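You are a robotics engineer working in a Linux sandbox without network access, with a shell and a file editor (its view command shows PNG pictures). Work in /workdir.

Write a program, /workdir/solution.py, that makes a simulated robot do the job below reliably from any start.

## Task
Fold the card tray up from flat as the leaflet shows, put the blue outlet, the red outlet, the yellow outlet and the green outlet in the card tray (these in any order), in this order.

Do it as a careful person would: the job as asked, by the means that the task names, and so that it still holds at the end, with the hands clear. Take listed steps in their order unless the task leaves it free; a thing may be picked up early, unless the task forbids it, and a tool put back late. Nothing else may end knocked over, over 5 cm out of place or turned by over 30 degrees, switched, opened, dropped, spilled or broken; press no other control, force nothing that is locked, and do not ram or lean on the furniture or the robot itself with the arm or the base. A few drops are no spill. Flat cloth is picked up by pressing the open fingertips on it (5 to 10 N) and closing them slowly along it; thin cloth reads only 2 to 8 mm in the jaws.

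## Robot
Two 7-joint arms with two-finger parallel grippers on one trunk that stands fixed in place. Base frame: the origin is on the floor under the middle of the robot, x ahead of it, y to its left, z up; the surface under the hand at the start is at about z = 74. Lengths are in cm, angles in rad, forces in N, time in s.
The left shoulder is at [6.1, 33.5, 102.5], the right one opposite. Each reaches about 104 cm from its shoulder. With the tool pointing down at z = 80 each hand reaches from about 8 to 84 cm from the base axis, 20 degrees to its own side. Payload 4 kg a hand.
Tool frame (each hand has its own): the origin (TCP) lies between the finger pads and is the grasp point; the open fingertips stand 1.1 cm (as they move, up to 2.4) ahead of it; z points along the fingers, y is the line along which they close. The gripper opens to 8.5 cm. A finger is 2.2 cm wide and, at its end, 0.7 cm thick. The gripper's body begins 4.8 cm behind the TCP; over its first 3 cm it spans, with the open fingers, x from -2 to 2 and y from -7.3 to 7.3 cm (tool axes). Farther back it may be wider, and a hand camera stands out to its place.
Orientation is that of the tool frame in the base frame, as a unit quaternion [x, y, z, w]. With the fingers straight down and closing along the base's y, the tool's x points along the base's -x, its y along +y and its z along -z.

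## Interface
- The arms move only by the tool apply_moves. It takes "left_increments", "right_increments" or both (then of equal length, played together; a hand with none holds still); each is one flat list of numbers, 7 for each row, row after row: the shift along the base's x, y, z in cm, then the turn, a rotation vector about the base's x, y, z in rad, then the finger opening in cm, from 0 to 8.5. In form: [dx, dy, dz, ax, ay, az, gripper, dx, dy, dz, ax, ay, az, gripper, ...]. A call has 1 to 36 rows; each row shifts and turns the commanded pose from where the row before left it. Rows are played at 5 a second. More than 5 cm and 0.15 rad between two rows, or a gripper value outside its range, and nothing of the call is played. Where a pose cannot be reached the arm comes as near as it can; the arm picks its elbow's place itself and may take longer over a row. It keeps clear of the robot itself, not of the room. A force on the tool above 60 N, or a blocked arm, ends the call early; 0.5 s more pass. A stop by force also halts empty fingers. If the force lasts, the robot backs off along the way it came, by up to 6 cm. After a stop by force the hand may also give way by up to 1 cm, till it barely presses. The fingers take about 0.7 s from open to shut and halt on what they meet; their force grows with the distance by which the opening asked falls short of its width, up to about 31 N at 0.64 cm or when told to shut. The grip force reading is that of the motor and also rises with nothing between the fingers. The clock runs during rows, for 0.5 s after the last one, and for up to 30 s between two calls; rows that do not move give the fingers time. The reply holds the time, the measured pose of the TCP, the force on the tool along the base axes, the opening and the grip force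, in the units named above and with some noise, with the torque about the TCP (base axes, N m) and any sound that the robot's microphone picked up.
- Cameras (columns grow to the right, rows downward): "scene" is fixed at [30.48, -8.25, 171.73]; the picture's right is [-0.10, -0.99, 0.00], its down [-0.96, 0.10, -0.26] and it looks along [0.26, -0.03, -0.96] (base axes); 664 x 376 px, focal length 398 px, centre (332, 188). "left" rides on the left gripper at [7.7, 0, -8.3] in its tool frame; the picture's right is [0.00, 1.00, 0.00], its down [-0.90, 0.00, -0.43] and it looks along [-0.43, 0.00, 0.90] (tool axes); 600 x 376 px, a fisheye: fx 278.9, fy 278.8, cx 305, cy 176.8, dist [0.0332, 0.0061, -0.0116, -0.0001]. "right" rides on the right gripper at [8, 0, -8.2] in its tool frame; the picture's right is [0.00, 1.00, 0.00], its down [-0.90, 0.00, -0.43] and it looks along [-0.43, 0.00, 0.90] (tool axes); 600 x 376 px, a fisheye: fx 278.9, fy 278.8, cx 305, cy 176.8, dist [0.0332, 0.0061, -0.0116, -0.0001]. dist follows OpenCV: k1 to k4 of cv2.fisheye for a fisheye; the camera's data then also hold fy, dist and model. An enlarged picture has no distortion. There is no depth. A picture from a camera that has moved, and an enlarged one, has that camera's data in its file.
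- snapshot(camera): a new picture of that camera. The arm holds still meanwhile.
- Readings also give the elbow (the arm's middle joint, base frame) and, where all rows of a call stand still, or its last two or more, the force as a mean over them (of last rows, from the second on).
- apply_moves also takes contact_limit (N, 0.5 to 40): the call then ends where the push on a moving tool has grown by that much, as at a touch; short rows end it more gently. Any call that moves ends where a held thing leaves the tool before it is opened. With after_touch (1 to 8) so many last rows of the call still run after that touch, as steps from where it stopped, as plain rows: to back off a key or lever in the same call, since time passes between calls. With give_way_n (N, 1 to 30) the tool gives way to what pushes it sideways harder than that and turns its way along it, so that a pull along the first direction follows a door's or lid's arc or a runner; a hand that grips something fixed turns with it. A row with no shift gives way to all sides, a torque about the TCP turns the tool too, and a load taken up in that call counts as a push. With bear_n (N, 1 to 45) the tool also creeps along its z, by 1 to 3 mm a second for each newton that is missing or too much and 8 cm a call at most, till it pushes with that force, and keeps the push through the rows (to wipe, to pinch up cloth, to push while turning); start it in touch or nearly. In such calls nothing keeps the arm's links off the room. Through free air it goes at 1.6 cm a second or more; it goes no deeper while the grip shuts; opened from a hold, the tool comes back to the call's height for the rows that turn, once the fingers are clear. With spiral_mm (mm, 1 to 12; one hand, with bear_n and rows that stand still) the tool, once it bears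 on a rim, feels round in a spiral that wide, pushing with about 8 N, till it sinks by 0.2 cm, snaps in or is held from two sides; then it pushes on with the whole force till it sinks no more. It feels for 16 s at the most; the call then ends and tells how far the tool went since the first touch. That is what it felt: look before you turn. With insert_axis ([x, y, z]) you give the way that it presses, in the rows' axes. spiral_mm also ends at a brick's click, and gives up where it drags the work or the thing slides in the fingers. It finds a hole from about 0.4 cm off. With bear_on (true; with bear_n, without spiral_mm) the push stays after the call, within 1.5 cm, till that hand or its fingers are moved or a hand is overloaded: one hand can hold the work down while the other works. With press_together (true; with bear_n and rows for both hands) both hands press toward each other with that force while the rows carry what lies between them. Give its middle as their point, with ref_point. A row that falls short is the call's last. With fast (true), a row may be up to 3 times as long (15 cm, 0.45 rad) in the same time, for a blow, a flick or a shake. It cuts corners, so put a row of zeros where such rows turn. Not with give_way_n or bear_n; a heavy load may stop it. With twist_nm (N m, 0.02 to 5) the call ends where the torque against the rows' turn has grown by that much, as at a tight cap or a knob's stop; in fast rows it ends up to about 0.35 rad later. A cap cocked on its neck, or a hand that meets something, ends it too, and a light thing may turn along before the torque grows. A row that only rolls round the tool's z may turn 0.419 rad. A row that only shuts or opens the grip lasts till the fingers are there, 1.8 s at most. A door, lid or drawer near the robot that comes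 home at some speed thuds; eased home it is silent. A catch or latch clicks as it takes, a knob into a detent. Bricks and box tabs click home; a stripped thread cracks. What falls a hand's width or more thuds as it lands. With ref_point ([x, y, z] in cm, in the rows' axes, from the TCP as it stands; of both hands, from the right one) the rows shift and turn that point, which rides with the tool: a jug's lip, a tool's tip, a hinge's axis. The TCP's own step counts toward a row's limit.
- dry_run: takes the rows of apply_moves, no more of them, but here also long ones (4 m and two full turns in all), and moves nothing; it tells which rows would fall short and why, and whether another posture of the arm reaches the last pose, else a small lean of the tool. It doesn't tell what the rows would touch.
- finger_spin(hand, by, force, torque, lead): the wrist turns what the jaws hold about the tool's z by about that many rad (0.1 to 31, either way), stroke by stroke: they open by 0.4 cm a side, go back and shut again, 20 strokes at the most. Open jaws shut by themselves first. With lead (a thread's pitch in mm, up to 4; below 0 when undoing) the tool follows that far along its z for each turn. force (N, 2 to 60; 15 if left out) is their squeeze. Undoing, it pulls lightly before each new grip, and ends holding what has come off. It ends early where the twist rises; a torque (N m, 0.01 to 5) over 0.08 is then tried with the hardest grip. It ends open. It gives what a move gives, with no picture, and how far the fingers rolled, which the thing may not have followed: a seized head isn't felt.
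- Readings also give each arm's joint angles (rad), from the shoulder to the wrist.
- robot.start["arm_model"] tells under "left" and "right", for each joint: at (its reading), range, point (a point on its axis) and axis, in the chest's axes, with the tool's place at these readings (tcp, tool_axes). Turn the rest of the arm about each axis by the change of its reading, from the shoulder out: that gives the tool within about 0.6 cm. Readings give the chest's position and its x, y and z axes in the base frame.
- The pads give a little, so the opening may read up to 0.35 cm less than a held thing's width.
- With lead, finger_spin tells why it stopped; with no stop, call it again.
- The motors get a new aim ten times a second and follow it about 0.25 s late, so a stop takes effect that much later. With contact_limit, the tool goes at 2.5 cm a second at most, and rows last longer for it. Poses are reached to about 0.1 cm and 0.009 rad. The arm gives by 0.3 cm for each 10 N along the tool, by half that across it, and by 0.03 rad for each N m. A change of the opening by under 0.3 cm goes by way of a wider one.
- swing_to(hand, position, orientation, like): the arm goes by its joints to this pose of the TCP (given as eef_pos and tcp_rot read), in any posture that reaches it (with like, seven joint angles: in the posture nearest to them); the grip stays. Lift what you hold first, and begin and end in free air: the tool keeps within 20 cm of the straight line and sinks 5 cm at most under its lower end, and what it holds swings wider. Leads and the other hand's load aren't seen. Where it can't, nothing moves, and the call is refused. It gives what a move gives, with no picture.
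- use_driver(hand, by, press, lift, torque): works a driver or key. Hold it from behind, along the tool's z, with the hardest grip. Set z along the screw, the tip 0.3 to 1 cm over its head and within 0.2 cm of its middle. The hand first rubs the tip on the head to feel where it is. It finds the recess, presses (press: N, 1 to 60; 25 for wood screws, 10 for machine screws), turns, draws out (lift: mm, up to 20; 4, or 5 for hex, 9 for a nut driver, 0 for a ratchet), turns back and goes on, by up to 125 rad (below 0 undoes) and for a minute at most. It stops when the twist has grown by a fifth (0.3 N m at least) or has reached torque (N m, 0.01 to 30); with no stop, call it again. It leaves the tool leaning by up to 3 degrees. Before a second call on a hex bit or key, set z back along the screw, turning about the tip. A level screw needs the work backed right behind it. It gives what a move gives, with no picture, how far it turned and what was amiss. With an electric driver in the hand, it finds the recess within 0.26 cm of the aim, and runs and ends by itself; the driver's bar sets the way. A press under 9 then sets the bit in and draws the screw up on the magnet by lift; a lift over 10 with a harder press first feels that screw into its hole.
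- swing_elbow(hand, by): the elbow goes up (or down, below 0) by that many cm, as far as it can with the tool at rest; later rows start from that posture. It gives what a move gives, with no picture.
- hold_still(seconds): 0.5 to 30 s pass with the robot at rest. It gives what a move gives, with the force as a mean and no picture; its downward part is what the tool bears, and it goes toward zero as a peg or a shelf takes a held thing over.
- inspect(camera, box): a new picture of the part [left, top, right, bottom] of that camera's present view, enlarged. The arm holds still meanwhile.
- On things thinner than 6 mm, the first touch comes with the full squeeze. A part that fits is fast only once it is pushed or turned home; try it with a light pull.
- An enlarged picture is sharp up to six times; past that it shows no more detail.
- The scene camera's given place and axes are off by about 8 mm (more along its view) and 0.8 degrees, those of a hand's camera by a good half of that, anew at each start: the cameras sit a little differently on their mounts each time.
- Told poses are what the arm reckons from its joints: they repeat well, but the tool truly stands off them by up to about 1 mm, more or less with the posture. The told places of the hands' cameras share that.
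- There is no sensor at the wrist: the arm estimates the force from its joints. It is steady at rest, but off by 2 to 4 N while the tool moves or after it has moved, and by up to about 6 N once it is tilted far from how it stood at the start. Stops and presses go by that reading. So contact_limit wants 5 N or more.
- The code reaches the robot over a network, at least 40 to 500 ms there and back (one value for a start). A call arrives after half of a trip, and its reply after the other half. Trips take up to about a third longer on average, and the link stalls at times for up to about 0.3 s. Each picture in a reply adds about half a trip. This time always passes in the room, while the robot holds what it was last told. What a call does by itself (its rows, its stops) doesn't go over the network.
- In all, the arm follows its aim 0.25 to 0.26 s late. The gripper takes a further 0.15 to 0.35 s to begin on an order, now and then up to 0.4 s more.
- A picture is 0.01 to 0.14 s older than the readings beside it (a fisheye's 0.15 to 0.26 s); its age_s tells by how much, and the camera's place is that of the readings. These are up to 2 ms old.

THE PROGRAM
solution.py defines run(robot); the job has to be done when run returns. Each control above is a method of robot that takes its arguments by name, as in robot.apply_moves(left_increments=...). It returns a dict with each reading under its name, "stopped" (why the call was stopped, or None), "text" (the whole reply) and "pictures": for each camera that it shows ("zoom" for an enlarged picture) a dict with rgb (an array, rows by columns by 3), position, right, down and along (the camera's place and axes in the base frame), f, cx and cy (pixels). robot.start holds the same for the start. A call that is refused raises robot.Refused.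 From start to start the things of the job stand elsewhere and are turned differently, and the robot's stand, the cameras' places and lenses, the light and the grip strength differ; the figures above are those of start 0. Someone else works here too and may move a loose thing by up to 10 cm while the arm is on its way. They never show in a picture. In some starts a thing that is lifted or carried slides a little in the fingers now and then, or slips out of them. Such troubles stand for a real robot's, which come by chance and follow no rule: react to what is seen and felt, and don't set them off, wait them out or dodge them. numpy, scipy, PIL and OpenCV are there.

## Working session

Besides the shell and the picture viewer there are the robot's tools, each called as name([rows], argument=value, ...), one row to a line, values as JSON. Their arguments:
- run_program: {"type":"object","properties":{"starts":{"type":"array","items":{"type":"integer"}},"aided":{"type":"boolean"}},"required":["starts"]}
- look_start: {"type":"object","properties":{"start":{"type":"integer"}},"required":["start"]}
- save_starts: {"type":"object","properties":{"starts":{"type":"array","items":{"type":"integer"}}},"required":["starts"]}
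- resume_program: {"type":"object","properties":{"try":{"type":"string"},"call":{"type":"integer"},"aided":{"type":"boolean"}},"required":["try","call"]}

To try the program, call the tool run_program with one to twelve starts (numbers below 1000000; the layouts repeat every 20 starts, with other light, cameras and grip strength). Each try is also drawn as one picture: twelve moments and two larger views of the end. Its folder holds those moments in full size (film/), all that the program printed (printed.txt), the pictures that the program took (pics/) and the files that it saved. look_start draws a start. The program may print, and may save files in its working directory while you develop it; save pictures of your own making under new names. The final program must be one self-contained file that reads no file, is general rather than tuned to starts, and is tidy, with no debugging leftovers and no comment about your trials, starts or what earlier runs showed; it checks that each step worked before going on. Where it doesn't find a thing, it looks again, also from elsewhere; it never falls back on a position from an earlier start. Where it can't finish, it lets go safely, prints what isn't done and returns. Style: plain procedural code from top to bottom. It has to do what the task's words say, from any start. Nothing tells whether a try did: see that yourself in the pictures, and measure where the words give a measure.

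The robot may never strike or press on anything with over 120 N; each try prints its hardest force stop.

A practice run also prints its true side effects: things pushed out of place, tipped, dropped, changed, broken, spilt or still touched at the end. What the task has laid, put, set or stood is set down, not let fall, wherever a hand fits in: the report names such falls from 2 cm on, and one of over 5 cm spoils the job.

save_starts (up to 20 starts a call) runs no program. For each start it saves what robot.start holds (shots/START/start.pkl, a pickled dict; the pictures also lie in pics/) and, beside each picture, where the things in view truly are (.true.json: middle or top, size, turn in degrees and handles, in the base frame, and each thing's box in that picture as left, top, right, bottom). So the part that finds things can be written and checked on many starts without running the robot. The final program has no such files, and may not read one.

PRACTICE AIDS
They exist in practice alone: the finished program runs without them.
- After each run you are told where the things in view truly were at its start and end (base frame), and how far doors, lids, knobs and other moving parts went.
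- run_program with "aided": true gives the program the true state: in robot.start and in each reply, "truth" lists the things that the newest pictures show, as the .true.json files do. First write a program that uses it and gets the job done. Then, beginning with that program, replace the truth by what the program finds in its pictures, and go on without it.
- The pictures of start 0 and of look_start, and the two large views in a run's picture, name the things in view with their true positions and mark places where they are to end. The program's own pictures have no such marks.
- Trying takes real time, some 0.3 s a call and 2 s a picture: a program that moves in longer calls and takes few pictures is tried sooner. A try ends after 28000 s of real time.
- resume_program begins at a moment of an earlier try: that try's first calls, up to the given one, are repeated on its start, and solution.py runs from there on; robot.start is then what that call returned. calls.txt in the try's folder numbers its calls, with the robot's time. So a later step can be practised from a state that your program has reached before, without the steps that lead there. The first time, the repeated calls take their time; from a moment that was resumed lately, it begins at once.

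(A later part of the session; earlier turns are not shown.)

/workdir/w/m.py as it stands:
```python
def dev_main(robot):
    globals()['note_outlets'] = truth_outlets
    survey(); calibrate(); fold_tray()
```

View /workdir/w/a.png

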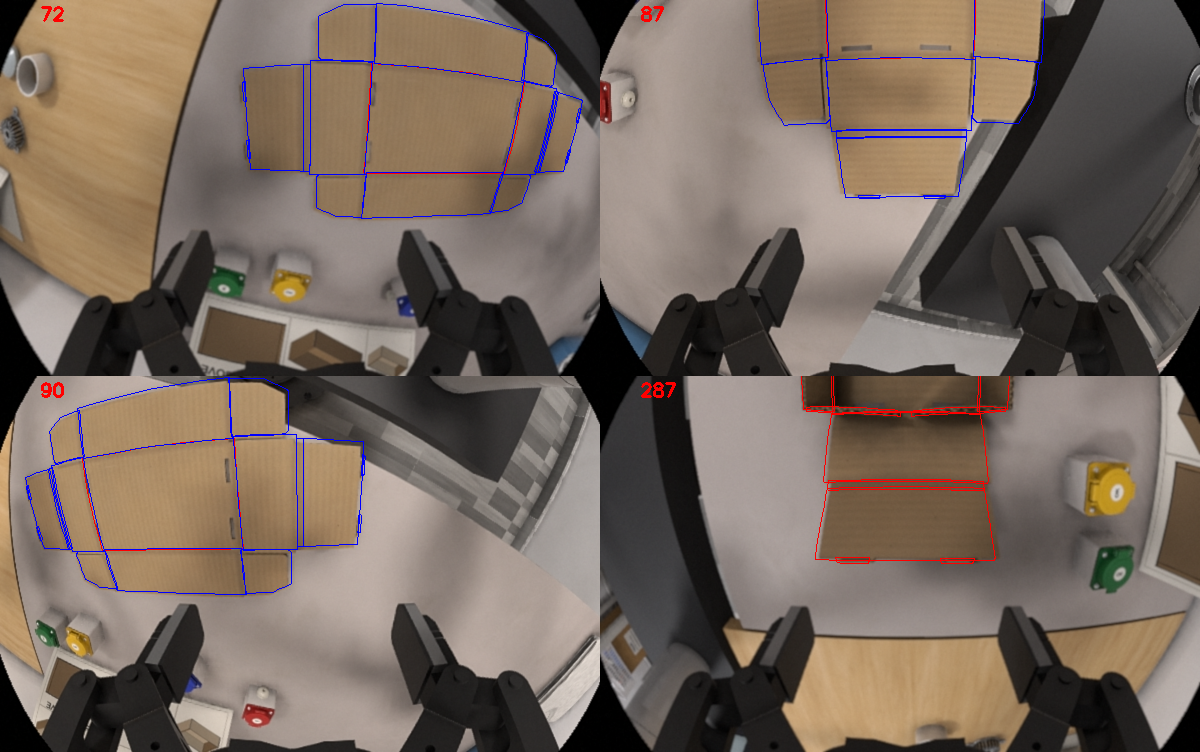

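```bash
cd /workdir; ls; ls w; wc -l w/*.py; cat w/mk.sh; cat w/p1.py
```

```text
pics
runs
shots
solution.py
start0
w
a.png
dv.py
e.py
g.png
grid.py
kin.py
lib.py
lib_mech_ok.py
m.py
m0.png
m12.png
m18.png
m6.png
mk.sh
mock.py
mont.py
ortho.py
p1.py
p2.py
p3.py
p4.py
t1.py
t2.py
t3.py
t4.py
t5.py
t6.py
t7.py
truth.py
   21 w/dv.py
   66 w/e.py
   10 w/grid.py
   36 w/kin.py
  244 w/lib.py
  244 w/lib_mech_ok.py
    3 w/m.py
   43 w/mock.py
   10 w/mont.py
   22 w/ortho.py
  199 w/p1.py
  214 w/p2.py
  424 w/p3.py
   16 w/p4.py
   10 w/t1.py
   15 w/t2.py
    9 w/t3.py
   30 w/t4.py
   25 w/t5.py
   22 w/t6.py
   29 w/t7.py
   12 w/truth.py
 1704 total
cd /workdir
if [ "$1" = final ]; then cat w/p[1-4].py > solution.py; else cat w/p[1-4].py w/e.py w/m.py > solution.py; fi
if [ -n "$2" ]; then python3 - $1 $2 <<'P'
import pickle,sys,base64,glob
st=[x for x in pickle.load(open(glob.glob('runs/%s*/dev.pkl'%sys.argv[1])[0],'rb'))['states'] if x[0]==int(sys.argv[2])][-1]
print(st[:2]); open('solution.py','a').write('\nRESUME=(%d,%r)\n'%(st[0],base64.b64encode(st[2]).decode()))
P
fi
python3 -c "import ast;ast.parse(open('solution.py').read())"
"""Fold the card tray as the leaflet shows, then put the four outlets in it.

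Lengths are in cm, angles in degrees. The tray frame has its origin on the
table under the middle of the tray's floor; u runs along the tray to the
robot's right, v away from the robot. A side s is +1 (right) or -1 (left); a
long wall w is -1 (front) or +1 (back). One hand pins the floor to the table
while the other one folds.
"""
import re

import cv2
import numpy as np
from scipy.optimize import least_squares
from scipy.spatial.transform import Rotation

HAND = {1: 'right', -1: 'left'}
U, V, Z = np.eye(3)
TABLE = 74.0
SHOULDER = {s: np.array([6.1, -33.5 * s, 102.5]) for s in HAND}
WRIST = 31.0                    # from the wrist's centre to the TCP
NEAR, FAR = 25.4, 71.0          # usable span from shoulder to wrist
ELBOW_OUT = [-0.9, 1.1, -1.5, 1.9, 1.2, 1.2, -1.3]
ELBOW_UP = [-0.3, 1.0, -0.9, 1.9, 0.6, 0.7, -0.8]

S = {}                          # the robot and what is known of the room


class Trouble(Exception):
    """A step cannot be finished."""


# ---------------------------------------------------------------- geometry

def vec(*parts):
    return np.array(parts, float)


def unit(a):
    return a / np.linalg.norm(a, axis=-1, keepdims=True)


def sin(angle):
    return np.sin(np.radians(angle))


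def cos(angle):
    return np.cos(np.radians(angle))


def turn(axis, angle):
    return Rotation.from_rotvec(unit(axis) * np.radians(angle)).as_matrix()


def tool_axes(fingers, camera):
    """Tool orientation from where the fingers and the camera's side point."""
    z = unit(fingers)
    x = unit(camera - z * (camera @ z))
    return np.column_stack([x, np.cross(z, x), z])


def tip_ahead(opening):
    """How far the fingertips stand ahead of the TCP."""
    return np.sqrt(5.68 ** 2 - (opening / 2 - 0.544) ** 2) - 3.254


def to_base(points, place):
    """Points of a frame that stands on the table at place = (x, y, yaw)."""
    return points @ turn(Z, place[2]).T + vec(place[0], place[1], TABLE)


def from_base(points, place):
    return (points - vec(place[0], place[1], TABLE)) @ turn(Z, place[2])


def at(tip, axes, opening=0.0, place=None):
    """Hand pose for fingertips and axes given in the tray's or another frame."""
    place = S['tray'] if place is None else place
    axes = turn(Z, place[2]) @ axes
    tcp = to_base(vec(*tip), place) - axes[:, 2] * tip_ahead(opening)
    return tcp, axes, opening


def facing(s, azimuth):
    """Fingers down; the camera's side turned inward from straight ahead."""
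    return tool_axes(-Z, vec(cos(azimuth), s * sin(azimuth), 0))


# ------------------------------------------------------------------ moving

def note(reply):
    S['now'] = reply
    S['clicks'] += sum(line.count('click') for line in reply['text'].split('\n')
                       if line.startswith('heard'))
    return reply


def pose(s):
    now, hand = S['now'], HAND[s]
    return (vec(*now[hand + '_eef_pos']),
            Rotation.from_quat(now[hand + '_tcp_rot']).as_matrix())


def opening(s):
    return S['now'][HAND[s] + '_opening']


def fingertips(s):
    tcp, axes = pose(s)
    return from_base(tcp + axes[:, 2] * tip_ahead(opening(s)), S['tray'])


def settle(s):
    """Count the next moves from where the hand really stands."""
    S['aim'][s] = (*pose(s), S['aim'][s][2])


def between(a, b, step, twist):
    """Poses from a (left out) to b, one row apart."""
    spin = Rotation.from_matrix(b[1] @ a[1].T).as_rotvec()
    count = int(np.ceil(max(1, np.linalg.norm(b[0] - a[0]) / step,
                            np.linalg.norm(spin) / twist)))
    return [(a[0] + k * (b[0] - a[0]),
             Rotation.from_rotvec(k * spin).as_matrix() @ a[1],
             a[2] + k * (b[2] - a[2])) for k in np.arange(1, count + 1) / count]


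def go(s, way, step=3.0, twist=0.14, **options):
    """Lead a hand through poses. Tell why it stopped early, if it did."""
    todo = []
    for a, b in zip([S['aim'][s]] + way, way):
        todo += between(a, b, step, twist)
    while todo:
        batch, todo = todo[:36], todo[36:]
        rows = []
        for a, b in zip([S['aim'][s]] + batch, batch):
            spin = Rotation.from_matrix(b[1] @ a[1].T).as_rotvec()
            rows += [*(b[0] - a[0]), *spin, np.clip(b[2], 0, 8.5)]
        rows = {HAND[s] + '_increments': [float(x) for x in rows]}
        stop = note(S['robot'].apply_moves(**rows, **options))['stopped']
        if not stop:
            S['aim'][s] = batch[-1]
            tcp, axes = pose(s)
            if (np.linalg.norm(tcp - batch[-1][0]) > 2.0
                    or np.linalg.norm(axes - batch[-1][1]) > 0.3):
                settle(s)
                raise Trouble('the %s hand fell short of its aim' % HAND[s])
            continue
        row = re.search(r'row (\d+)', stop)
        done = min(int(row.group(1)), len(batch)) if row else len(batch)
        S['aim'][s] = (*pose(s), batch[max(done, 1) - 1][2])
        if 'as much as was asked' in stop:
            return 'touch'
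        if 'held thing' not in stop:
            raise Trouble('the %s hand was stopped: %s' % (HAND[s], stop))
        if S['carrying']:
            return 'slip'
        # Card that springs off the fingers is reported like a lost load.
        rest = batch[done:] + todo or batch[-1:]
        return go(s, rest, step, twist, **options)
    return None


def glide(s, way, limit=10):
    """Move where the way should be free, and give up at any touch."""
    if go(s, way, step=0.5, contact_limit=limit):
        raise Trouble('the %s hand met something on its way' % HAND[s])


def shift(s, by, **options):
    tcp, axes, grip = S['aim'][s]
    return go(s, [(tcp + by, axes, grip)], **options)


def rise(s, height):
    """Draw the hand back along its fingers till the TCP is that high."""
    tcp, axes, _ = S['aim'][s]
    missing = TABLE + height - tcp[2]
    if missing > 0.1:
        shift(s, axes[:, 2] * missing / axes[2, 2])
        settle(s)


def swing(s, target, posture=ELBOW_OUT):
    """Go by the joints through free air, into a posture with room to turn."""
    tcp, axes, _ = target
    azimuth = np.degrees(np.arctan2(s * axes[1, 0], axes[0, 0]))
    roll = posture[6] + np.radians((azimuth + 120) % 360 - 120)
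    note(S['robot'].swing_to(
        hand=HAND[s], position=tcp.tolist(), like=posture[:6] + [float(roll)],
        orientation=Rotation.from_matrix(axes).as_quat().tolist()))
    settle(s)
    go(s, [target])
    settle(s)


def wait(seconds):
    note(S['robot'].hold_still(seconds=seconds))
```

```bash
cd /workdir; cat w/p2.py
```

```text
# ------------------------------------------------------------------ seeing

# Panels of the flat blank's quarter u > 0, v > 0, and the hinges that carry them.
CARD = 0.3
FLOOR = [(10.8, 6.65)]
WALL = [(10.5, 6.65), (10.5, 13.43)]
EAR = [(10.5, 6.9), (10.5, 13.25), (14.1, 13.03), (16.75, 11.68), (16.75, 7.25),
       (16.4, 6.9)]
OUTER = [(10.8, 6.8), (17.6, 6.8)]
STRIP = [(17.6, 6.37), (18.35, 6.37)]
INNER = [(18.35, 6.37), (24.92, 6.1)]
TAB = [(24.9, 2.35), (24.9, 4.65), (25.15, 4.55), (25.15, 2.45)]


def slab(corners, mirror=(1, 1)):
    corners = np.vstack([corners, np.multiply(corners, mirror)])
    return np.array([(u, v, z) for u, v in corners for z in (0, CARD)])


def fold_u(points, u, angle):
    line = vec(u, 0, CARD / 2)
    return (points - line) @ turn(-V, angle).T + line


def fold_v(points, v, angle):
    line = vec(0, v, CARD / 2)
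    return (points - line) @ turn(U, angle).T + line


def panels(folds):
    """(corners in the tray frame, whether its place is known) of each panel."""
    locked = any(folds['top', s] == 90 for s in HAND)
    found = [(slab(FLOOR + [(-10.8, 6.65)], (1, -1)), False)]
    for w in (-1, 1):
        angle = folds['wall', w]
        wall = fold_v(slab(WALL, (-1, 1)), 6.65, angle)
        found.append((wall * [1, w, 1], angle == 0 or locked))
        for s in HAND:
            ear = fold_v(fold_u(slab(EAR), 10.5, folds['ear', s, w]), 6.65, angle)
            found.append((ear * [s, w, 1], angle == 0))
    for s in HAND:
        angle, top = folds['end', s], folds['top', s]
        rolled = [slab(INNER, (1, -1)), slab(TAB), slab(TAB) * [1, -1, 1]]
        rolled = [fold_u(part, 18.35, top) for part in rolled]
        rolled = [fold_u(part, 17.6, top) for part in rolled + [slab(STRIP, (1, -1))]]
        for part in rolled + [slab(OUTER, (1, -1))]:
            found.append((fold_u(part, 10.8, angle) * [s, 1, 1],
                          angle == 0 or top == 90))
    return found


def look(s, box=None):
    """A picture of a hand's camera, or an enlarged part of it."""
    wait(0.5)
    if box is None:
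        view = S['robot'].snapshot(camera=HAND[s])['pictures'][HAND[s]]
    else:
        view = S['robot'].inspect(camera=HAND[s], box=box)['pictures']['zoom']
    return dict(view, side=s, tool=pose(s)[1])


def eye(view):
    """Place and axes of the camera, with the error of its mount taken out."""
    mount = S['mount'][view['side']]
    axes = np.array([view['right'], view['down'], view['along']])
    spin = Rotation.from_rotvec(view['tool'] @ np.radians(mount[3:])).as_matrix()
    return view['position'] + view['tool'] @ mount[:3], axes @ spin.T


def project(view, points):
    """Pixels (column, row) of base-frame points."""
    centre, axes = eye(view)
    x, y, z = np.moveaxis((points - centre) @ axes.T, -1, 0)
    if view.get('model') == 'fisheye':
        radius = np.hypot(x, y) + 1e-9
        angle = np.minimum(np.arctan2(radius, z), 1.5)
        scale = angle * np.polyval([*view['dist'][::-1], 1], angle ** 2) / radius
    else:
        scale = 1 / np.maximum(z, 1e-3)
    return np.stack([view['cx'] + view['f'] * x * scale,
                     view['cy'] + view.get('fy', view['f']) * y * scale], -1) - 0.5


def sample(image, pixels):
    pixels = pixels.astype(np.float32)
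    return cv2.remap(image, pixels[..., 0], pixels[..., 1], cv2.INTER_LINEAR)


def level_map(view, image, centre, half, scale, height=0.0):
    """A picture redrawn on a level square; columns along x, rows along y."""
    line = np.arange(-half * scale, half * scale + 1) / scale
    x, y = np.meshgrid(centre[0] + line, centre[1] + line)
    return sample(image, project(view, np.dstack([x, y, 0 * x + TABLE + height])))


def card_map(view):
    """+1 where a picture shows brown card, -1 on grey, 0 where it cannot tell."""
    if 'card' not in view:
        rgb = cv2.GaussianBlur(view['rgb'].astype(np.float32), (0, 0), 0.7) + 1
        tint = np.log(rgb[..., 0] / rgb[..., 2])
        green = np.log(rgb[..., 1] ** 2 / rgb[..., 0] / rgb[..., 2]) / 2
        dark = rgb.max(2) < 0.42 * np.percentile(rgb.max(2), 75)
        greys = tint[~dark & (tint > -0.15) & (tint < 0.33)]
        grey = np.percentile(greys, 60) if greys.size else 0.15
        odd = dark | (tint > grey + 0.8) | (tint < grey - 0.3) | (abs(green) > 0.2)
        odd = cv2.morphologyEx(odd.astype(np.uint8), cv2.MORPH_OPEN, np.ones((4, 4)))
        odd = cv2.dilate(odd, np.ones((7, 7)))
        view['card'] = np.clip((tint - grey - 0.17) / 0.19, -1.3, 1.3) * (1 - odd)
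    return view['card']


def cast(points, centre):
    """Where points seem to lie on the table, seen from centre."""
    stretch = (centre[2] - TABLE) / np.maximum(centre[2] - points[:, 2:], 1.0)
    return centre[:2] + (points[:, :2] - centre[:2]) * stretch


def silhouette(view, place, folds, half, scale):
    """The tray as the camera would see it, drawn like a level map."""
    mask = np.zeros((2 * half * scale + 1,) * 2, np.uint8)
    centre = eye(view)[0]
    for corners, _ in panels(folds):
        flat = (cast(to_base(corners, place), centre) - place[:2] + half) * scale
        hull = cv2.convexHull(np.round(flat * 16).astype(np.int32))
        cv2.fillConvexPoly(mask, hull, 1, shift=4)
    return mask.astype(np.float32)


def search_tray(views, place, reach, swivel):
    """The place within reach and swivel where the outline fits best, and how well."""
    maps = [level_map(view, card_map(view), place, 32 + reach, 2) for view in views]
    best = (-1, place)
    for yaw in place[2] + np.arange(-swivel, swivel + 1, 3):
        score = 0
        for view, seen in zip(views, maps):
            mask = silhouette(view, vec(*place[:2], yaw), S['folds'], 32, 2)
            rim = mask - cv2.blur(mask, (9, 9))
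            score = score + cv2.matchTemplate(seen, rim / abs(rim).sum(), cv2.TM_CCORR)
        _, top, _, (x, y) = cv2.minMaxLoc(score / len(views))
        if top > best[0]:
            best = (top, vec(place[0] + x / 2 - reach, place[1] + y / 2 - reach, yaw))
    return best


def outline(view, place):
    """Points on the known panels' edges that stand against the table, each with
    its edge's direction, in the tray frame."""
    centre = eye(view)[0]
    covered = silhouette(view, place, S['folds'], 45, 8)
    points, ways = [np.zeros((0, 3))], [np.zeros((0, 3))]
    for corners, known in panels(S['folds']):
        flat = cast(to_base(corners, place), centre)
        ring = cv2.convexHull(flat.astype(np.float32), returnPoints=False).ravel()
        for i, j in zip(ring, np.roll(ring, -1)):
            length = np.linalg.norm(flat[j] - flat[i])
            if not known or length < 1.2:
                continue
            share = np.arange(0.4, length - 0.3, 0.4)[:, None] / length
            edge = corners[i] + share * (corners[j] - corners[i])
            outward = (flat[j] - flat[i])[::-1] * [1, -1] / length
            beside = cast(to_base(edge, place), centre) - place[:2] + 45
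            free = sum(sample(covered, (beside + k * outward)[None] * 8)[0]
                       for k in (0.22, 0.6, 1.0)) < 0.2
            points.append(edge[free])
            ways.append(np.tile(unit(corners[j] - corners[i]), (free.sum(), 1)))
    return np.vstack(points), np.vstack(ways)


def edges(view, place, reach):
    """Outline points, the pixels at which card ends near them, and the normals."""
    points, ways = outline(view, place)
    if not len(points):
        return points, points[:, :2], points[:, :2]
    pixels = project(view, to_base(points, place))
    along = unit(project(view, to_base(points + 0.1 * ways, place)) - pixels)
    normal = along[:, ::-1] * [-1, 1]
    steps = np.arange(-reach - 3, reach + 3.1, 0.5)
    cut = sample(card_map(view), pixels[:, None] + steps[:, None] * normal[:, None])
    peak = (cut[:, :-12] - cut[:, 12:] - 0.01 * abs(steps[6:-6])).argmax(1)
    cut = np.take_along_axis(cut, peak[:, None] + np.arange(13), 1)
    good = (cut[:, 0] > 0.4) & (cut[:, -1] < -0.4)
    level = (cut[good] - cut[good, -1:]) / (cut[good, :1] - cut[good, -1:])
    offset = steps[peak[good]] + 0.5 * level.sum(1) - 0.25
    return points[good], pixels[good] + offset[:, None] * normal[good], normal[good]


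def fit_tray(views, place, mounts=False):
    """Lay the outline exactly on the card's edges; with mounts, also find how the
    hand cameras sit. Gives the place and the length of edge that bears it out in
    the least certain direction."""
    def misses(values):
        if mounts:
            S['mount'] = {1: values[3:9], -1: values[9:]}
        off = [((project(view, to_base(points, values)) - pixels) * normal).sum(1)
               for view, (points, pixels, normal) in zip(views, found)]
        return np.concatenate(off + [values[3:], 0.3 * (values[:3] - place)])

    values = np.r_[place, S['mount'][1], S['mount'][-1]][:15 if mounts else 3]
    for reach in (14, 7, 3) if mounts else (10, 4, 2):
        found = [edges(view, values[:3], reach) for view in views]
        values = least_squares(misses, values, loss='cauchy', f_scale=reach / 4).x
    agree = abs(misses(values)[:-len(values)]) < 1.5
    normals = np.vstack([normal for _, _, normal in found])[agree]
    return values[:3], 0.4 * np.linalg.eigvalsh(normals.T @ normals)[0]


def fold_angle(view, hinge, angles):
    """The angle of one hinge at which the silhouette agrees best with a view."""
    seen = level_map(view, card_map(view), S['tray'], 40, 4)
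    scores = [(seen * silhouette(view, S['tray'], {**S['folds'], hinge: angle}, 40, 4))
              .sum() for angle in angles]
    return angles[int(np.argmax(scores))]
```

```bash
cd /workdir; cat w/p3.py
```

```text
# -------------------------------------------------------- finding the tray

def overview(s, height=17):
    """Where a hand waits; its camera then sees its end of the tray from inside."""
    return at((20 * s, 0, height), tool_axes(-Z, -s * U), 8.5)


def withdraw(s):
    rise(s, 17)
    swing(s, overview(s))


def find_tray(s):
    """Update the tray's place from a hand's overview, or else from higher up."""
    for height in (17, 27):
        go(s, [overview(s, height)])
        view = look(s)
        place = search_tray([view], S['tray'], 13, 36)[1]
        place = search_tray([view], place, 3, 6)[1]
        place, proof = fit_tray([view], place)
        if proof > 5:
            moved = np.linalg.norm((place - S['tray']) * [1, 1, 0.3])
            S['tray'] = place
            if moved < 3:
                return view
    raise Trouble('the tray is not where the %s hand looks' % HAND[s])


def survey():
    """Look over the table from high up for the tray and the outlets."""
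    for x, y in ((48, 20), (38, 14), (58, 28)):
        for s in HAND:
            swing(s, (vec(x, -s * y, 108), facing(s, 180), 8.5))
        views = [look(s) for s in HAND]
        score, place = search_tray(views, vec(48, 0, -90), 40, 90)
        if score > 0.15:
            S['tray'] = search_tray(views, place, 4, 6)[1]
            for view in views:
                note_outlets(view)
            if len(S['outlets']) == len(HUES):
                break
    if S['tray'] is None:
        raise Trouble('the tray is nowhere to be seen')


def calibrate():
    """Learn how the hand cameras sit, from views of the flat blank."""
    for s in HAND:
        swing(s, overview(s))
    views = []
    for s in HAND:
        for camera, height in ((V, 9), (V, 22), (-s * U, 17), (-V, 22), (-V, 9)):
            go(s, [at((18 * s, 0, height), tool_axes(-Z, camera), 8.5)])
            views.append(look(s))
        withdraw(s)
    S['mount'] = {s: np.zeros(6) for s in HAND}
    place = fit_tray(views, search_tray(views, S['tray'], 4, 6)[1], mounts=True)[0]
    for view in views:
        alone, proof = fit_tray([view], place)
        if proof < 3 or np.linalg.norm(alone[:2] - place[:2]) > 0.6:
            S['mount'] = {s: np.zeros(6) for s in HAND}
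            raise Trouble('the views of the blank do not agree')
    S['tray'] = place
    # The table is known to reach as far as what lies on it.
    corners = to_base(np.vstack([part for part, _ in panels(S['folds'])]), place)
    S['table'] = np.vstack([corners[:, :2], *S['outlets'].values()]).min(0)


# ------------------------------------------------------------- making room

# For a job at the right end, in the tray frame: where the wrist of the working
# hand goes, where that of the pinning hand stands, and the patch of table
# (u from, to, v from, to) that the fingers need.
NEEDS = {
    'front wall': ([(6, -15.5, 33), (-1, -14.5, 33), (0, -2.5, 35)],
                   (-14, 3, 32), (0, 12, -17, -13)),
    'back wall': ([(6, 15.5, 33), (-1, 14.5, 33), (0, 2.5, 35)],
                  (-14, -3, 32), (0, 12, 13, 17.5)),
    'ears': ([(15, -13.7, 35), (19.5, -9.5, 34), (19, -3, 34), (15, 14, 50)],
             (-16.5, 0, 31), (11, 19, -13, 13)),
    'end': ([(27, 2.5, 33), (26, 9, 33), (34, 0, 42), (9, 0, 35), (16, -8, 36)],
            (-16.5, 0, 31), (24, 29, -4, 9)),
}


def laid_out(points, places):
    """Points of the tray frame as x + iy in the base frame, for many places."""
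    flat = np.array(points)[:, :2] @ [1, 1j]
    return (places @ [1, 1j, 0])[:, None] + np.outer(
        np.exp(1j * np.radians(places[:, 2])), flat)


def spare_reach(s, wrists, places):
    """How many cm an arm has to spare, near or far, with its wrist at these points."""
    wrists = np.array(wrists)
    span = np.hypot(abs(laid_out(wrists, places) - SHOULDER[s] @ [1, 1j, 0]),
                    TABLE + wrists[:, 2] - SHOULDER[s][2])
    return np.minimum(span.min(1) - NEAR, FAR - span.max(1))


def job_reach(job, s, places):
    worker, pinner, _ = NEEDS[job]
    return np.minimum(spare_reach(s, np.multiply(worker, [s, 1, 1]), places),
                      spare_reach(-s, np.multiply([pinner], [s, 1, 1]), places))


def gap_to_outlets(places, patches=()):
    """Least distance of the outlets from the card and from these patches."""
    patches = [*patches] + [(min(part[:, 0]), max(part[:, 0]), min(part[:, 1]),
                             max(part[:, 1])) for part, _ in panels(S['folds'])]
    gap = np.full(len(places), 99.0)
    for x, y in S['outlets'].values():
        spot = (x + 1j * y - places @ [1, 1j, 0]) / np.exp(1j * np.radians(places[:, 2]))
        for u0, u1, v0, v1 in patches:
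            nearest = np.clip(spot.real, u0, u1) + 1j * np.clip(spot.imag, v0, v1)
            gap = np.minimum(gap, abs(spot - nearest) - 3.8)
    return gap


def leeway(job, s, places):
    """By how many cm each place of the tray suits a job (below 0: it does not)."""
    u0, u1, v0, v1 = NEEDS[job][2]
    u0, u1 = sorted((s * u0, s * u1))
    corners = np.vstack([part for part, _ in panels(S['folds'])])
    lying = laid_out(corners[(corners[:, 2] < 0.01) & (corners[:, 1] > -6.9)], places)
    fingers = laid_out([(u0, v0), (u0, v1), (u1, v0), (u1, v1)], places)
    spare = [job_reach(job, s, places),
             gap_to_outlets(places, [(u0, u1, v0, v1)]) - 0.3,
             lying.real.min(1) - S['table'][0],
             lying.imag.min(1) - S['table'][1] + 1]
    if job == 'end':
        spare.append(fingers.imag.min(1) - S['table'][1] - 1)
    if job != 'back wall':
        spare.append((20 - abs(places[:, 2] + 90)) / 5)
    if S['outlets']:        # the leaflet stands behind the row of outlets
        row = np.median([x for x, _ in S['outlets'].values()])
        spare.append(row - fingers.real.max(1))
    return np.min(spare, 0)


def best_place(jobs):
    """A place near by that suits the first job, and the later ones if it can."""
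    here = S['tray']
    x, y, yaw = np.meshgrid(here[0] + np.arange(-12, 12.1, 0.5),
                            here[1] + np.arange(-15, 16), np.arange(-105, -74, 5))
    places = np.column_stack([x.ravel(), y.ravel(), yaw.ravel()])
    way = np.min([gap_to_outlets(here + k * (places - here))
                  for k in (0.15, 0.3, 0.5, 0.75)], 0)
    worth = 2 * np.minimum(way, np.minimum(gap_to_outlets(here[None]), 0.5))
    for (job, sides), weight in zip(jobs, [4] + [0.5] * len(jobs)):
        spare = np.max([leeway(job, s, places) for s in sides], 0)
        worth += weight * np.clip(spare, -0.5 if weight < 1 else None, 1)
    worth -= 0.08 * np.linalg.norm((places - here) * [1, 1, 0.3], axis=1)
    return places[worth.argmax()]


def pinch_wall(s, u, w, axes):
    """Take a long wall between the fingers, which sets it upright."""
    go(s, [at((u, 7.5 * w, 17), axes, 5), at((u, 7.5 * w, 10), axes, 5)])
    settle(s)
    glide(s, [at((u, 7.5 * w, 4.2), axes, 5)])
    go(s, [at((u, 6.6 * w, 4.2), axes, 2)] * 2
       + [at((u, 6.6 * w, 4.2), axes, 0)] * 8, step=0.5)
    if not 0.1 < opening(s) < 0.6:
        raise Trouble('the long wall is not between the fingers')


def release_wall(s, u, w, axes):
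    go(s, [at((u, 6.65 * w, 4.2), axes, 4)] * 5
       + [at((u, 7.1 * w, 4.2), axes, 4), at((u, 7.1 * w, 17), axes, 4)])


def make_room(jobs):
    """Unless the tray lies well for the next job, slide it by its front wall."""
    def spare(place):
        return max(leeway(jobs[0][0], s, place[None])[0] for s in jobs[0][1])

    if spare(S['tray']) > 0:
        return
    goal = best_place(jobs)
    if spare(goal) < spare(S['tray']) + 0.4:
        return
    ends = np.array([S['tray'], goal])
    s = max(HAND, key=lambda s: spare_reach(s, [(0, -7.5, 37)], ends).min())
    aside = s * (max(s * ends[:, 1]) + 32)
    swing(-s, (vec(44, aside, 100), facing(-s, 0), 8.5))
    find_tray(s)
    axes = tool_axes(-Z, -s * U)
    pinch_wall(s, 0, -1, axes)
    start = at((0, -6.65, 4.4), axes)
    S['tray'] = goal
    go(s, [start, at((0, -6.65, 4.4), axes), at((0, -6.65, 4.2), axes)],
       step=1, twist=0.05)
    release_wall(s, 0, -1, axes)
    withdraw(s)
    withdraw(-s)
    find_tray(s)
    if np.linalg.norm((S['tray'] - goal) * [1, 1, 0.3]) > 1.5:
        raise Trouble('the tray did not follow the hand')


# ----------------------------------------------------------------- folding

def pin(s, spot, axes, posture):
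    """Press the floor to the table with the hand opposite to side s."""
    find_tray(s)
    place = S['tray']
    swing(-s, at((*spot, 17), axes), posture)
    go(-s, [at((*spot, 9), axes)])
    glide(-s, [at((*spot, 2), axes)])
    if not go(-s, [at((*spot, -1), axes)], step=0.3, contact_limit=6):
        raise Trouble('the pinning hand felt no floor')
    note(S['robot'].apply_moves(**{HAND[-s] + '_increments': [0] * 21}, bear_n=40,
                                bear_on=True, insert_axis=[0, 0, -1]))
    tcp, axes = pose(-s)
    S['aim'][-s] = (tcp - 1.5 * Z, axes, 0)        # the push is aimed into the table
    find_tray(s)
    if (np.linalg.norm((S['tray'] - place) * [1, 1, 0.2]) > 0.8
            or fingertips(-s)[2] > 1.3):
        raise Trouble('the floor is not pinned at the right spot')


def pin_inside(s):
    """Pin with the hand turned lengthwise, so that it fits between closed walls."""
    pin(s, (-4 * s, 0), tool_axes(vec(s * sin(22), 0, -cos(22)), -s * U), ELBOW_UP)


def get_under(s, hinge, out, across, camera, length, squeeze):
    """Bring a finger under the edge of a panel that lies flat.

    One finger presses against the edge and lifts it by friction while the hand
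    rolls so that the other one stays low; then the hand turns the low finger in
    under the edge. Gives a function for poses of that finger, and the roll."""
    span, up = 4.7, 1.15
    roll = np.degrees(np.arcsin((up - 0.2) / span))
    table = 0

    def finger(reach, height, yaw, tilt, lifter=0):
        spin = turn(np.cross(out, across), yaw) @ turn(np.cross(across, Z), tilt)
        face = spin @ (across * span * (lifter - 0.5) - 1.1 * out)
        spot = hinge + out * reach + Z * (table + height) + across * span * lifter
        return at(spot - face, spin @ tool_axes(-Z, camera), span - 0.7)

    go(s, [finger(length + 1.1, height, 5, 0, 1) for height in (17, 8)])
    settle(s)
    glide(s, [finger(length + 1.1, 0.8, 5, 0, 1)])
    if go(s, [finger(length + 1.1, -0.4, 5, 0, 1)], step=0.2, contact_limit=6):
        table = fingertips(s)[2] + 0.03
    go(s, [finger(length + 1.1, 0, 5, 0, 1), finger(length - squeeze, 0, 5, 0, 1)],
       step=0.3)
    go(s, [finger(np.sqrt(length ** 2 - (up * k) ** 2) - squeeze, up * k, 5,
                  roll * (k - 0.15) / 0.85, 1) for k in (0.15, 0.5, 1)], step=0.15)
    reach = np.sqrt(length ** 2 - up ** 2) - squeeze
    go(s, [finger(reach, up, 0, roll, 1), finger(reach, 0.2, -5, roll)],
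       step=0.15, twist=0.03)
    return finger, roll


def fold_wall(s, w, squeeze):
    """Raise a long wall and bend it far over, so that it stays upright."""
    def push(angle):
        return finger(5.3 * cos(angle) + 0.15 * sin(angle),
                      0.15 + 5.3 * sin(angle) - 0.15 * cos(angle),
                      0, np.interp(angle, [80, 120], [0, 10]))

    pin(s, (-2.5 * s, -3 * w), tool_axes(vec(s * sin(20), 0, -cos(20)), V), ELBOW_OUT)
    swing(s, at((14 * s, 8 * w, 17), tool_axes(-Z, V), 4))
    finger, roll = get_under(s, vec(3.5 * s, 6.65 * w, 0), w * V, s * U, V, 6.78, squeeze)
    S['folds']['wall', w] = 88
    way = [finger(6.75 * cos(a) + 0.15 * sin(a) - np.interp(a, [30, 60], [0.5, 0.25]),
                  6.75 * sin(a) - 0.95, np.interp(a, [30, 60], [-5, 0]),
                  np.interp(a, [20, 60], [roll, 0]))
           for a in (15, 20, 25, 30, 40, 50, 60)]
    go(s, way + [push(a) for a in np.linspace(80, 160, 8)], step=0.4)
    wait(8)
    go(s, [push(a) for a in np.linspace(160, 60, 7)], step=1.5)
    withdraw(s)
    angle = fold_angle(find_tray(s), ('wall', w), range(110, -1, -2))
    S['folds']['wall', w] = angle if angle > 8 else 0
    for side in HAND:
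        S['folds']['ear', side, w] = -14 if angle > 8 else 0
    if angle < 76:
        raise Trouble('the long wall stands at only %d degrees' % angle)


def fold_ear(s, w):
    """Sweep an ear inward with the shut fingertips, low down, and hold it bent."""
    tips = np.array([(x, y * k, z) for x in (-1.1, 1.1) for k in (-1, 1)
                     for y, z in ((0.7, 0), (1.2, -0.6))])

    def push(angle, clear=0, height=1.5):
        radius = np.interp(angle, [45, 70, 115, 140], [4.5, 3.6, 3.6, 4.3])
        along = vec(s * cos(angle), -w * sin(angle), 0)
        behind = vec(s * sin(angle), w * cos(angle), 0)
        back = vec(s * sin(min(angle, 120)), w * cos(min(angle, 120)), 0)
        lean = np.interp(angle, [0, 45], [4, 12])
        axes = tool_axes(-Z * cos(lean) - back * sin(lean), -back)
        offset = 0.15 + clear + max(tips @ axes.T @ behind)
        return at(vec(10.5 * s, 6.85 * w, height) + along * radius + behind * offset, axes)

    swing(s, push(0, 3.2, 17))
    go(s, [push(0, 3.2, 9)])
    settle(s)
    glide(s, [push(0, 3.2, 6), push(0, 2.6)])
    S['folds']['ear', s, w] = 85
    go(s, [push(a) for a in np.linspace(0, 151, 16)], step=0.8)
    wait(6)
    go(s, [push(a) for a in np.linspace(151, 70, 7)] + [push(70, 0, 17)], step=1.5)


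def fold_ears(s):
    pin_inside(s)
    for w in (-1, 1):
        if S['folds']['ear', s, w] < 20:
            fold_ear(s, w)
    withdraw(s)
    view = find_tray(s)
    for w in (-1, 1):
        S['folds']['ear', s, w] = fold_angle(view, ('ear', s, w), [85, 10, 0, -15])
    if min(S['folds']['ear', s, w] for w in (-1, 1)) < 20:
        raise Trouble('an ear still stands out')


def raise_end(s, squeeze):
    """Lift the end flap by its tip and stand it up against the ears."""
    finger, roll = get_under(s, vec(18.2 * s, 4.7, 0), s * U, -V, -s * U, 6.72, squeeze)
    way = []
    for a in (4, 7, 10, 15, 20, 30, 40, 50, 62, 75, 90):
        bend = min(0.7 * a, 14)
        along, last = np.interp(a, [62, 75], [6.4, 4.6]), a + 2 * bend
        reach = (6.8 * cos(a) + 0.75 * cos(a + bend) + along * cos(last)
                 + 0.15 * sin(last) - np.interp(a, [4, 15], [7.8, 7.5]))
        height = (6.8 * sin(a) + 0.75 * sin(a + bend) + along * sin(last)
                  - np.interp(a, [10, 50, 62, 75], [1, 1.8, 1.8, 0]))
        way.append(finger(reach, height, np.interp(a, [20, 50], [-5, 0]),
                          np.interp(a, [10, 50], [roll, 0])))
    go(s, way[:3], step=0.3)
    go(s, way[3:7], step=0.5)
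    go(s, way[7:], step=0.7)
    go(s, way[:-6:-1], step=1.5)
    shift(s, turn(Z, S['tray'][2]) @ vec(3 * s, 0, 0))
    rise(s, 19)
    go(s, [overview(s)])
    S['folds']['top', s] = 24
    S['folds']['end', s] = fold_angle(look(s), ('end', s), range(0, 75, 4))
    if S['folds']['end', s] < 25:
        S['folds']['end', s] = S['folds']['top', s] = 0
        raise Trouble('the end flap did not come up')


def roll_end(s):
    """Roll the inner wall over the ears, squeeze it home and press its tabs in."""
    def inner(u, height, gap, tilt):
        spot = (s * (u + gap / 2 * cos(tilt)), 0, height - gap / 2 * sin(tilt))
        return at(spot, tool_axes(vec(-s * sin(tilt), 0, -cos(tilt)), V), gap)

    go(s, [inner(24, 19, 6, 12), inner(24, 9, 6, 12)])
    settle(s)
    go(s, [inner(u, z, 6, 12) for u, z in ((19, 9.3), (15, 10.7), (12, 11.2))]
       + [inner(10.9 - 4.2 * cos(a), 7.3 + 4.2 * sin(a), 6, 12)
          for a in (75, 60, 45, 30)], step=0.7)
    go(s, [inner(6.3, 8.3, 6, 8), inner(6.0, 7.25, 5.6, 4), inner(6.1, 5.75, 5.1, 0),
           inner(6.8, 3.9, 4.3, 0), inner(7.9, 2.4, 3.1, 0)], step=0.3)
    go(s, [inner(8.9, 2.0, 2.1, 0)], step=0.2)
    for height in np.arange(2.2, 3.3, 0.25):
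        go(s, [inner(10.45, height, 0, 0)] * 6)
        if opening(s) < 1.15:
            break
    thickness = opening(s)
    go(s, [inner(10.45, 1.9, 0, 0)], step=0.15)
    go(s, [inner(8.95, 1.9, 3, 0)] * 4)
    rise(s, 14)
    if thickness > 1.15:
        raise Trouble('the inner wall does not close on the ears')
    axes = tool_axes(-Z, -s * U)
    go(s, [at((10.45 * s, 0, 10), axes)])
    settle(s)
    if not go(s, [at((10.45 * s, 0, 6.3), axes)], step=0.2, contact_limit=8):
        raise Trouble('the end wall is not under the fingers')
    shift(s, -0.4 * Z, step=0.2)


def close_end(s, squeeze):
    if S['folds']['top', s] == 0:
        pin_inside(s)
    if S['folds']['top', -s] != 90:
        for w in (-1, 1):
            axes = tool_axes(vec(-s * sin(15), 0.03 * w, -cos(15)), -s * U)
            pinch_wall(s, 6.5 * s, w, axes)
            release_wall(s, 6.5 * s, w, axes)
            S['folds']['wall', w] = 88
        withdraw(s)
        find_tray(s)
    raise_end(s, squeeze)
    clicks = S['clicks']
    roll_end(s)
    withdraw(s)
    S['folds'].update({('end', s): 90, ('top', s): 90, ('wall', -1): 90, ('wall', 1): 90})
    angle = fold_angle(find_tray(s), ('end', s), range(90, 30, -4))
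    if angle < 80 or S['clicks'] < clicks + 2:
        raise Trouble('the tabs are not in their slots')


def fold_tray():
    jobs = [('front wall', (1, -1)), ('back wall', (1, -1)),
            ('ears', (1,)), ('ears', (-1,)), ('end', (1,)), ('end', (-1,))]
    while jobs:
        job, sides = jobs[0]
        if job == 'front wall':
            s = max(sides, key=lambda s: job_reach(job, s, S['tray'][None])[0])
        else:
            make_room(jobs)
            s = max(sides, key=lambda s: leeway(job, s, S['tray'][None])[0]
                    + 0.01 * job_reach(job, s, S['tray'][None])[0])
        if job == 'ears':
            fold_ears(s)
        elif job == 'end':
            close_end(s, 0.67)
        else:
            fold_wall(s, 1 if job == 'back wall' else -1, 0.6)
        withdraw(-s)
        jobs.pop(0)
```

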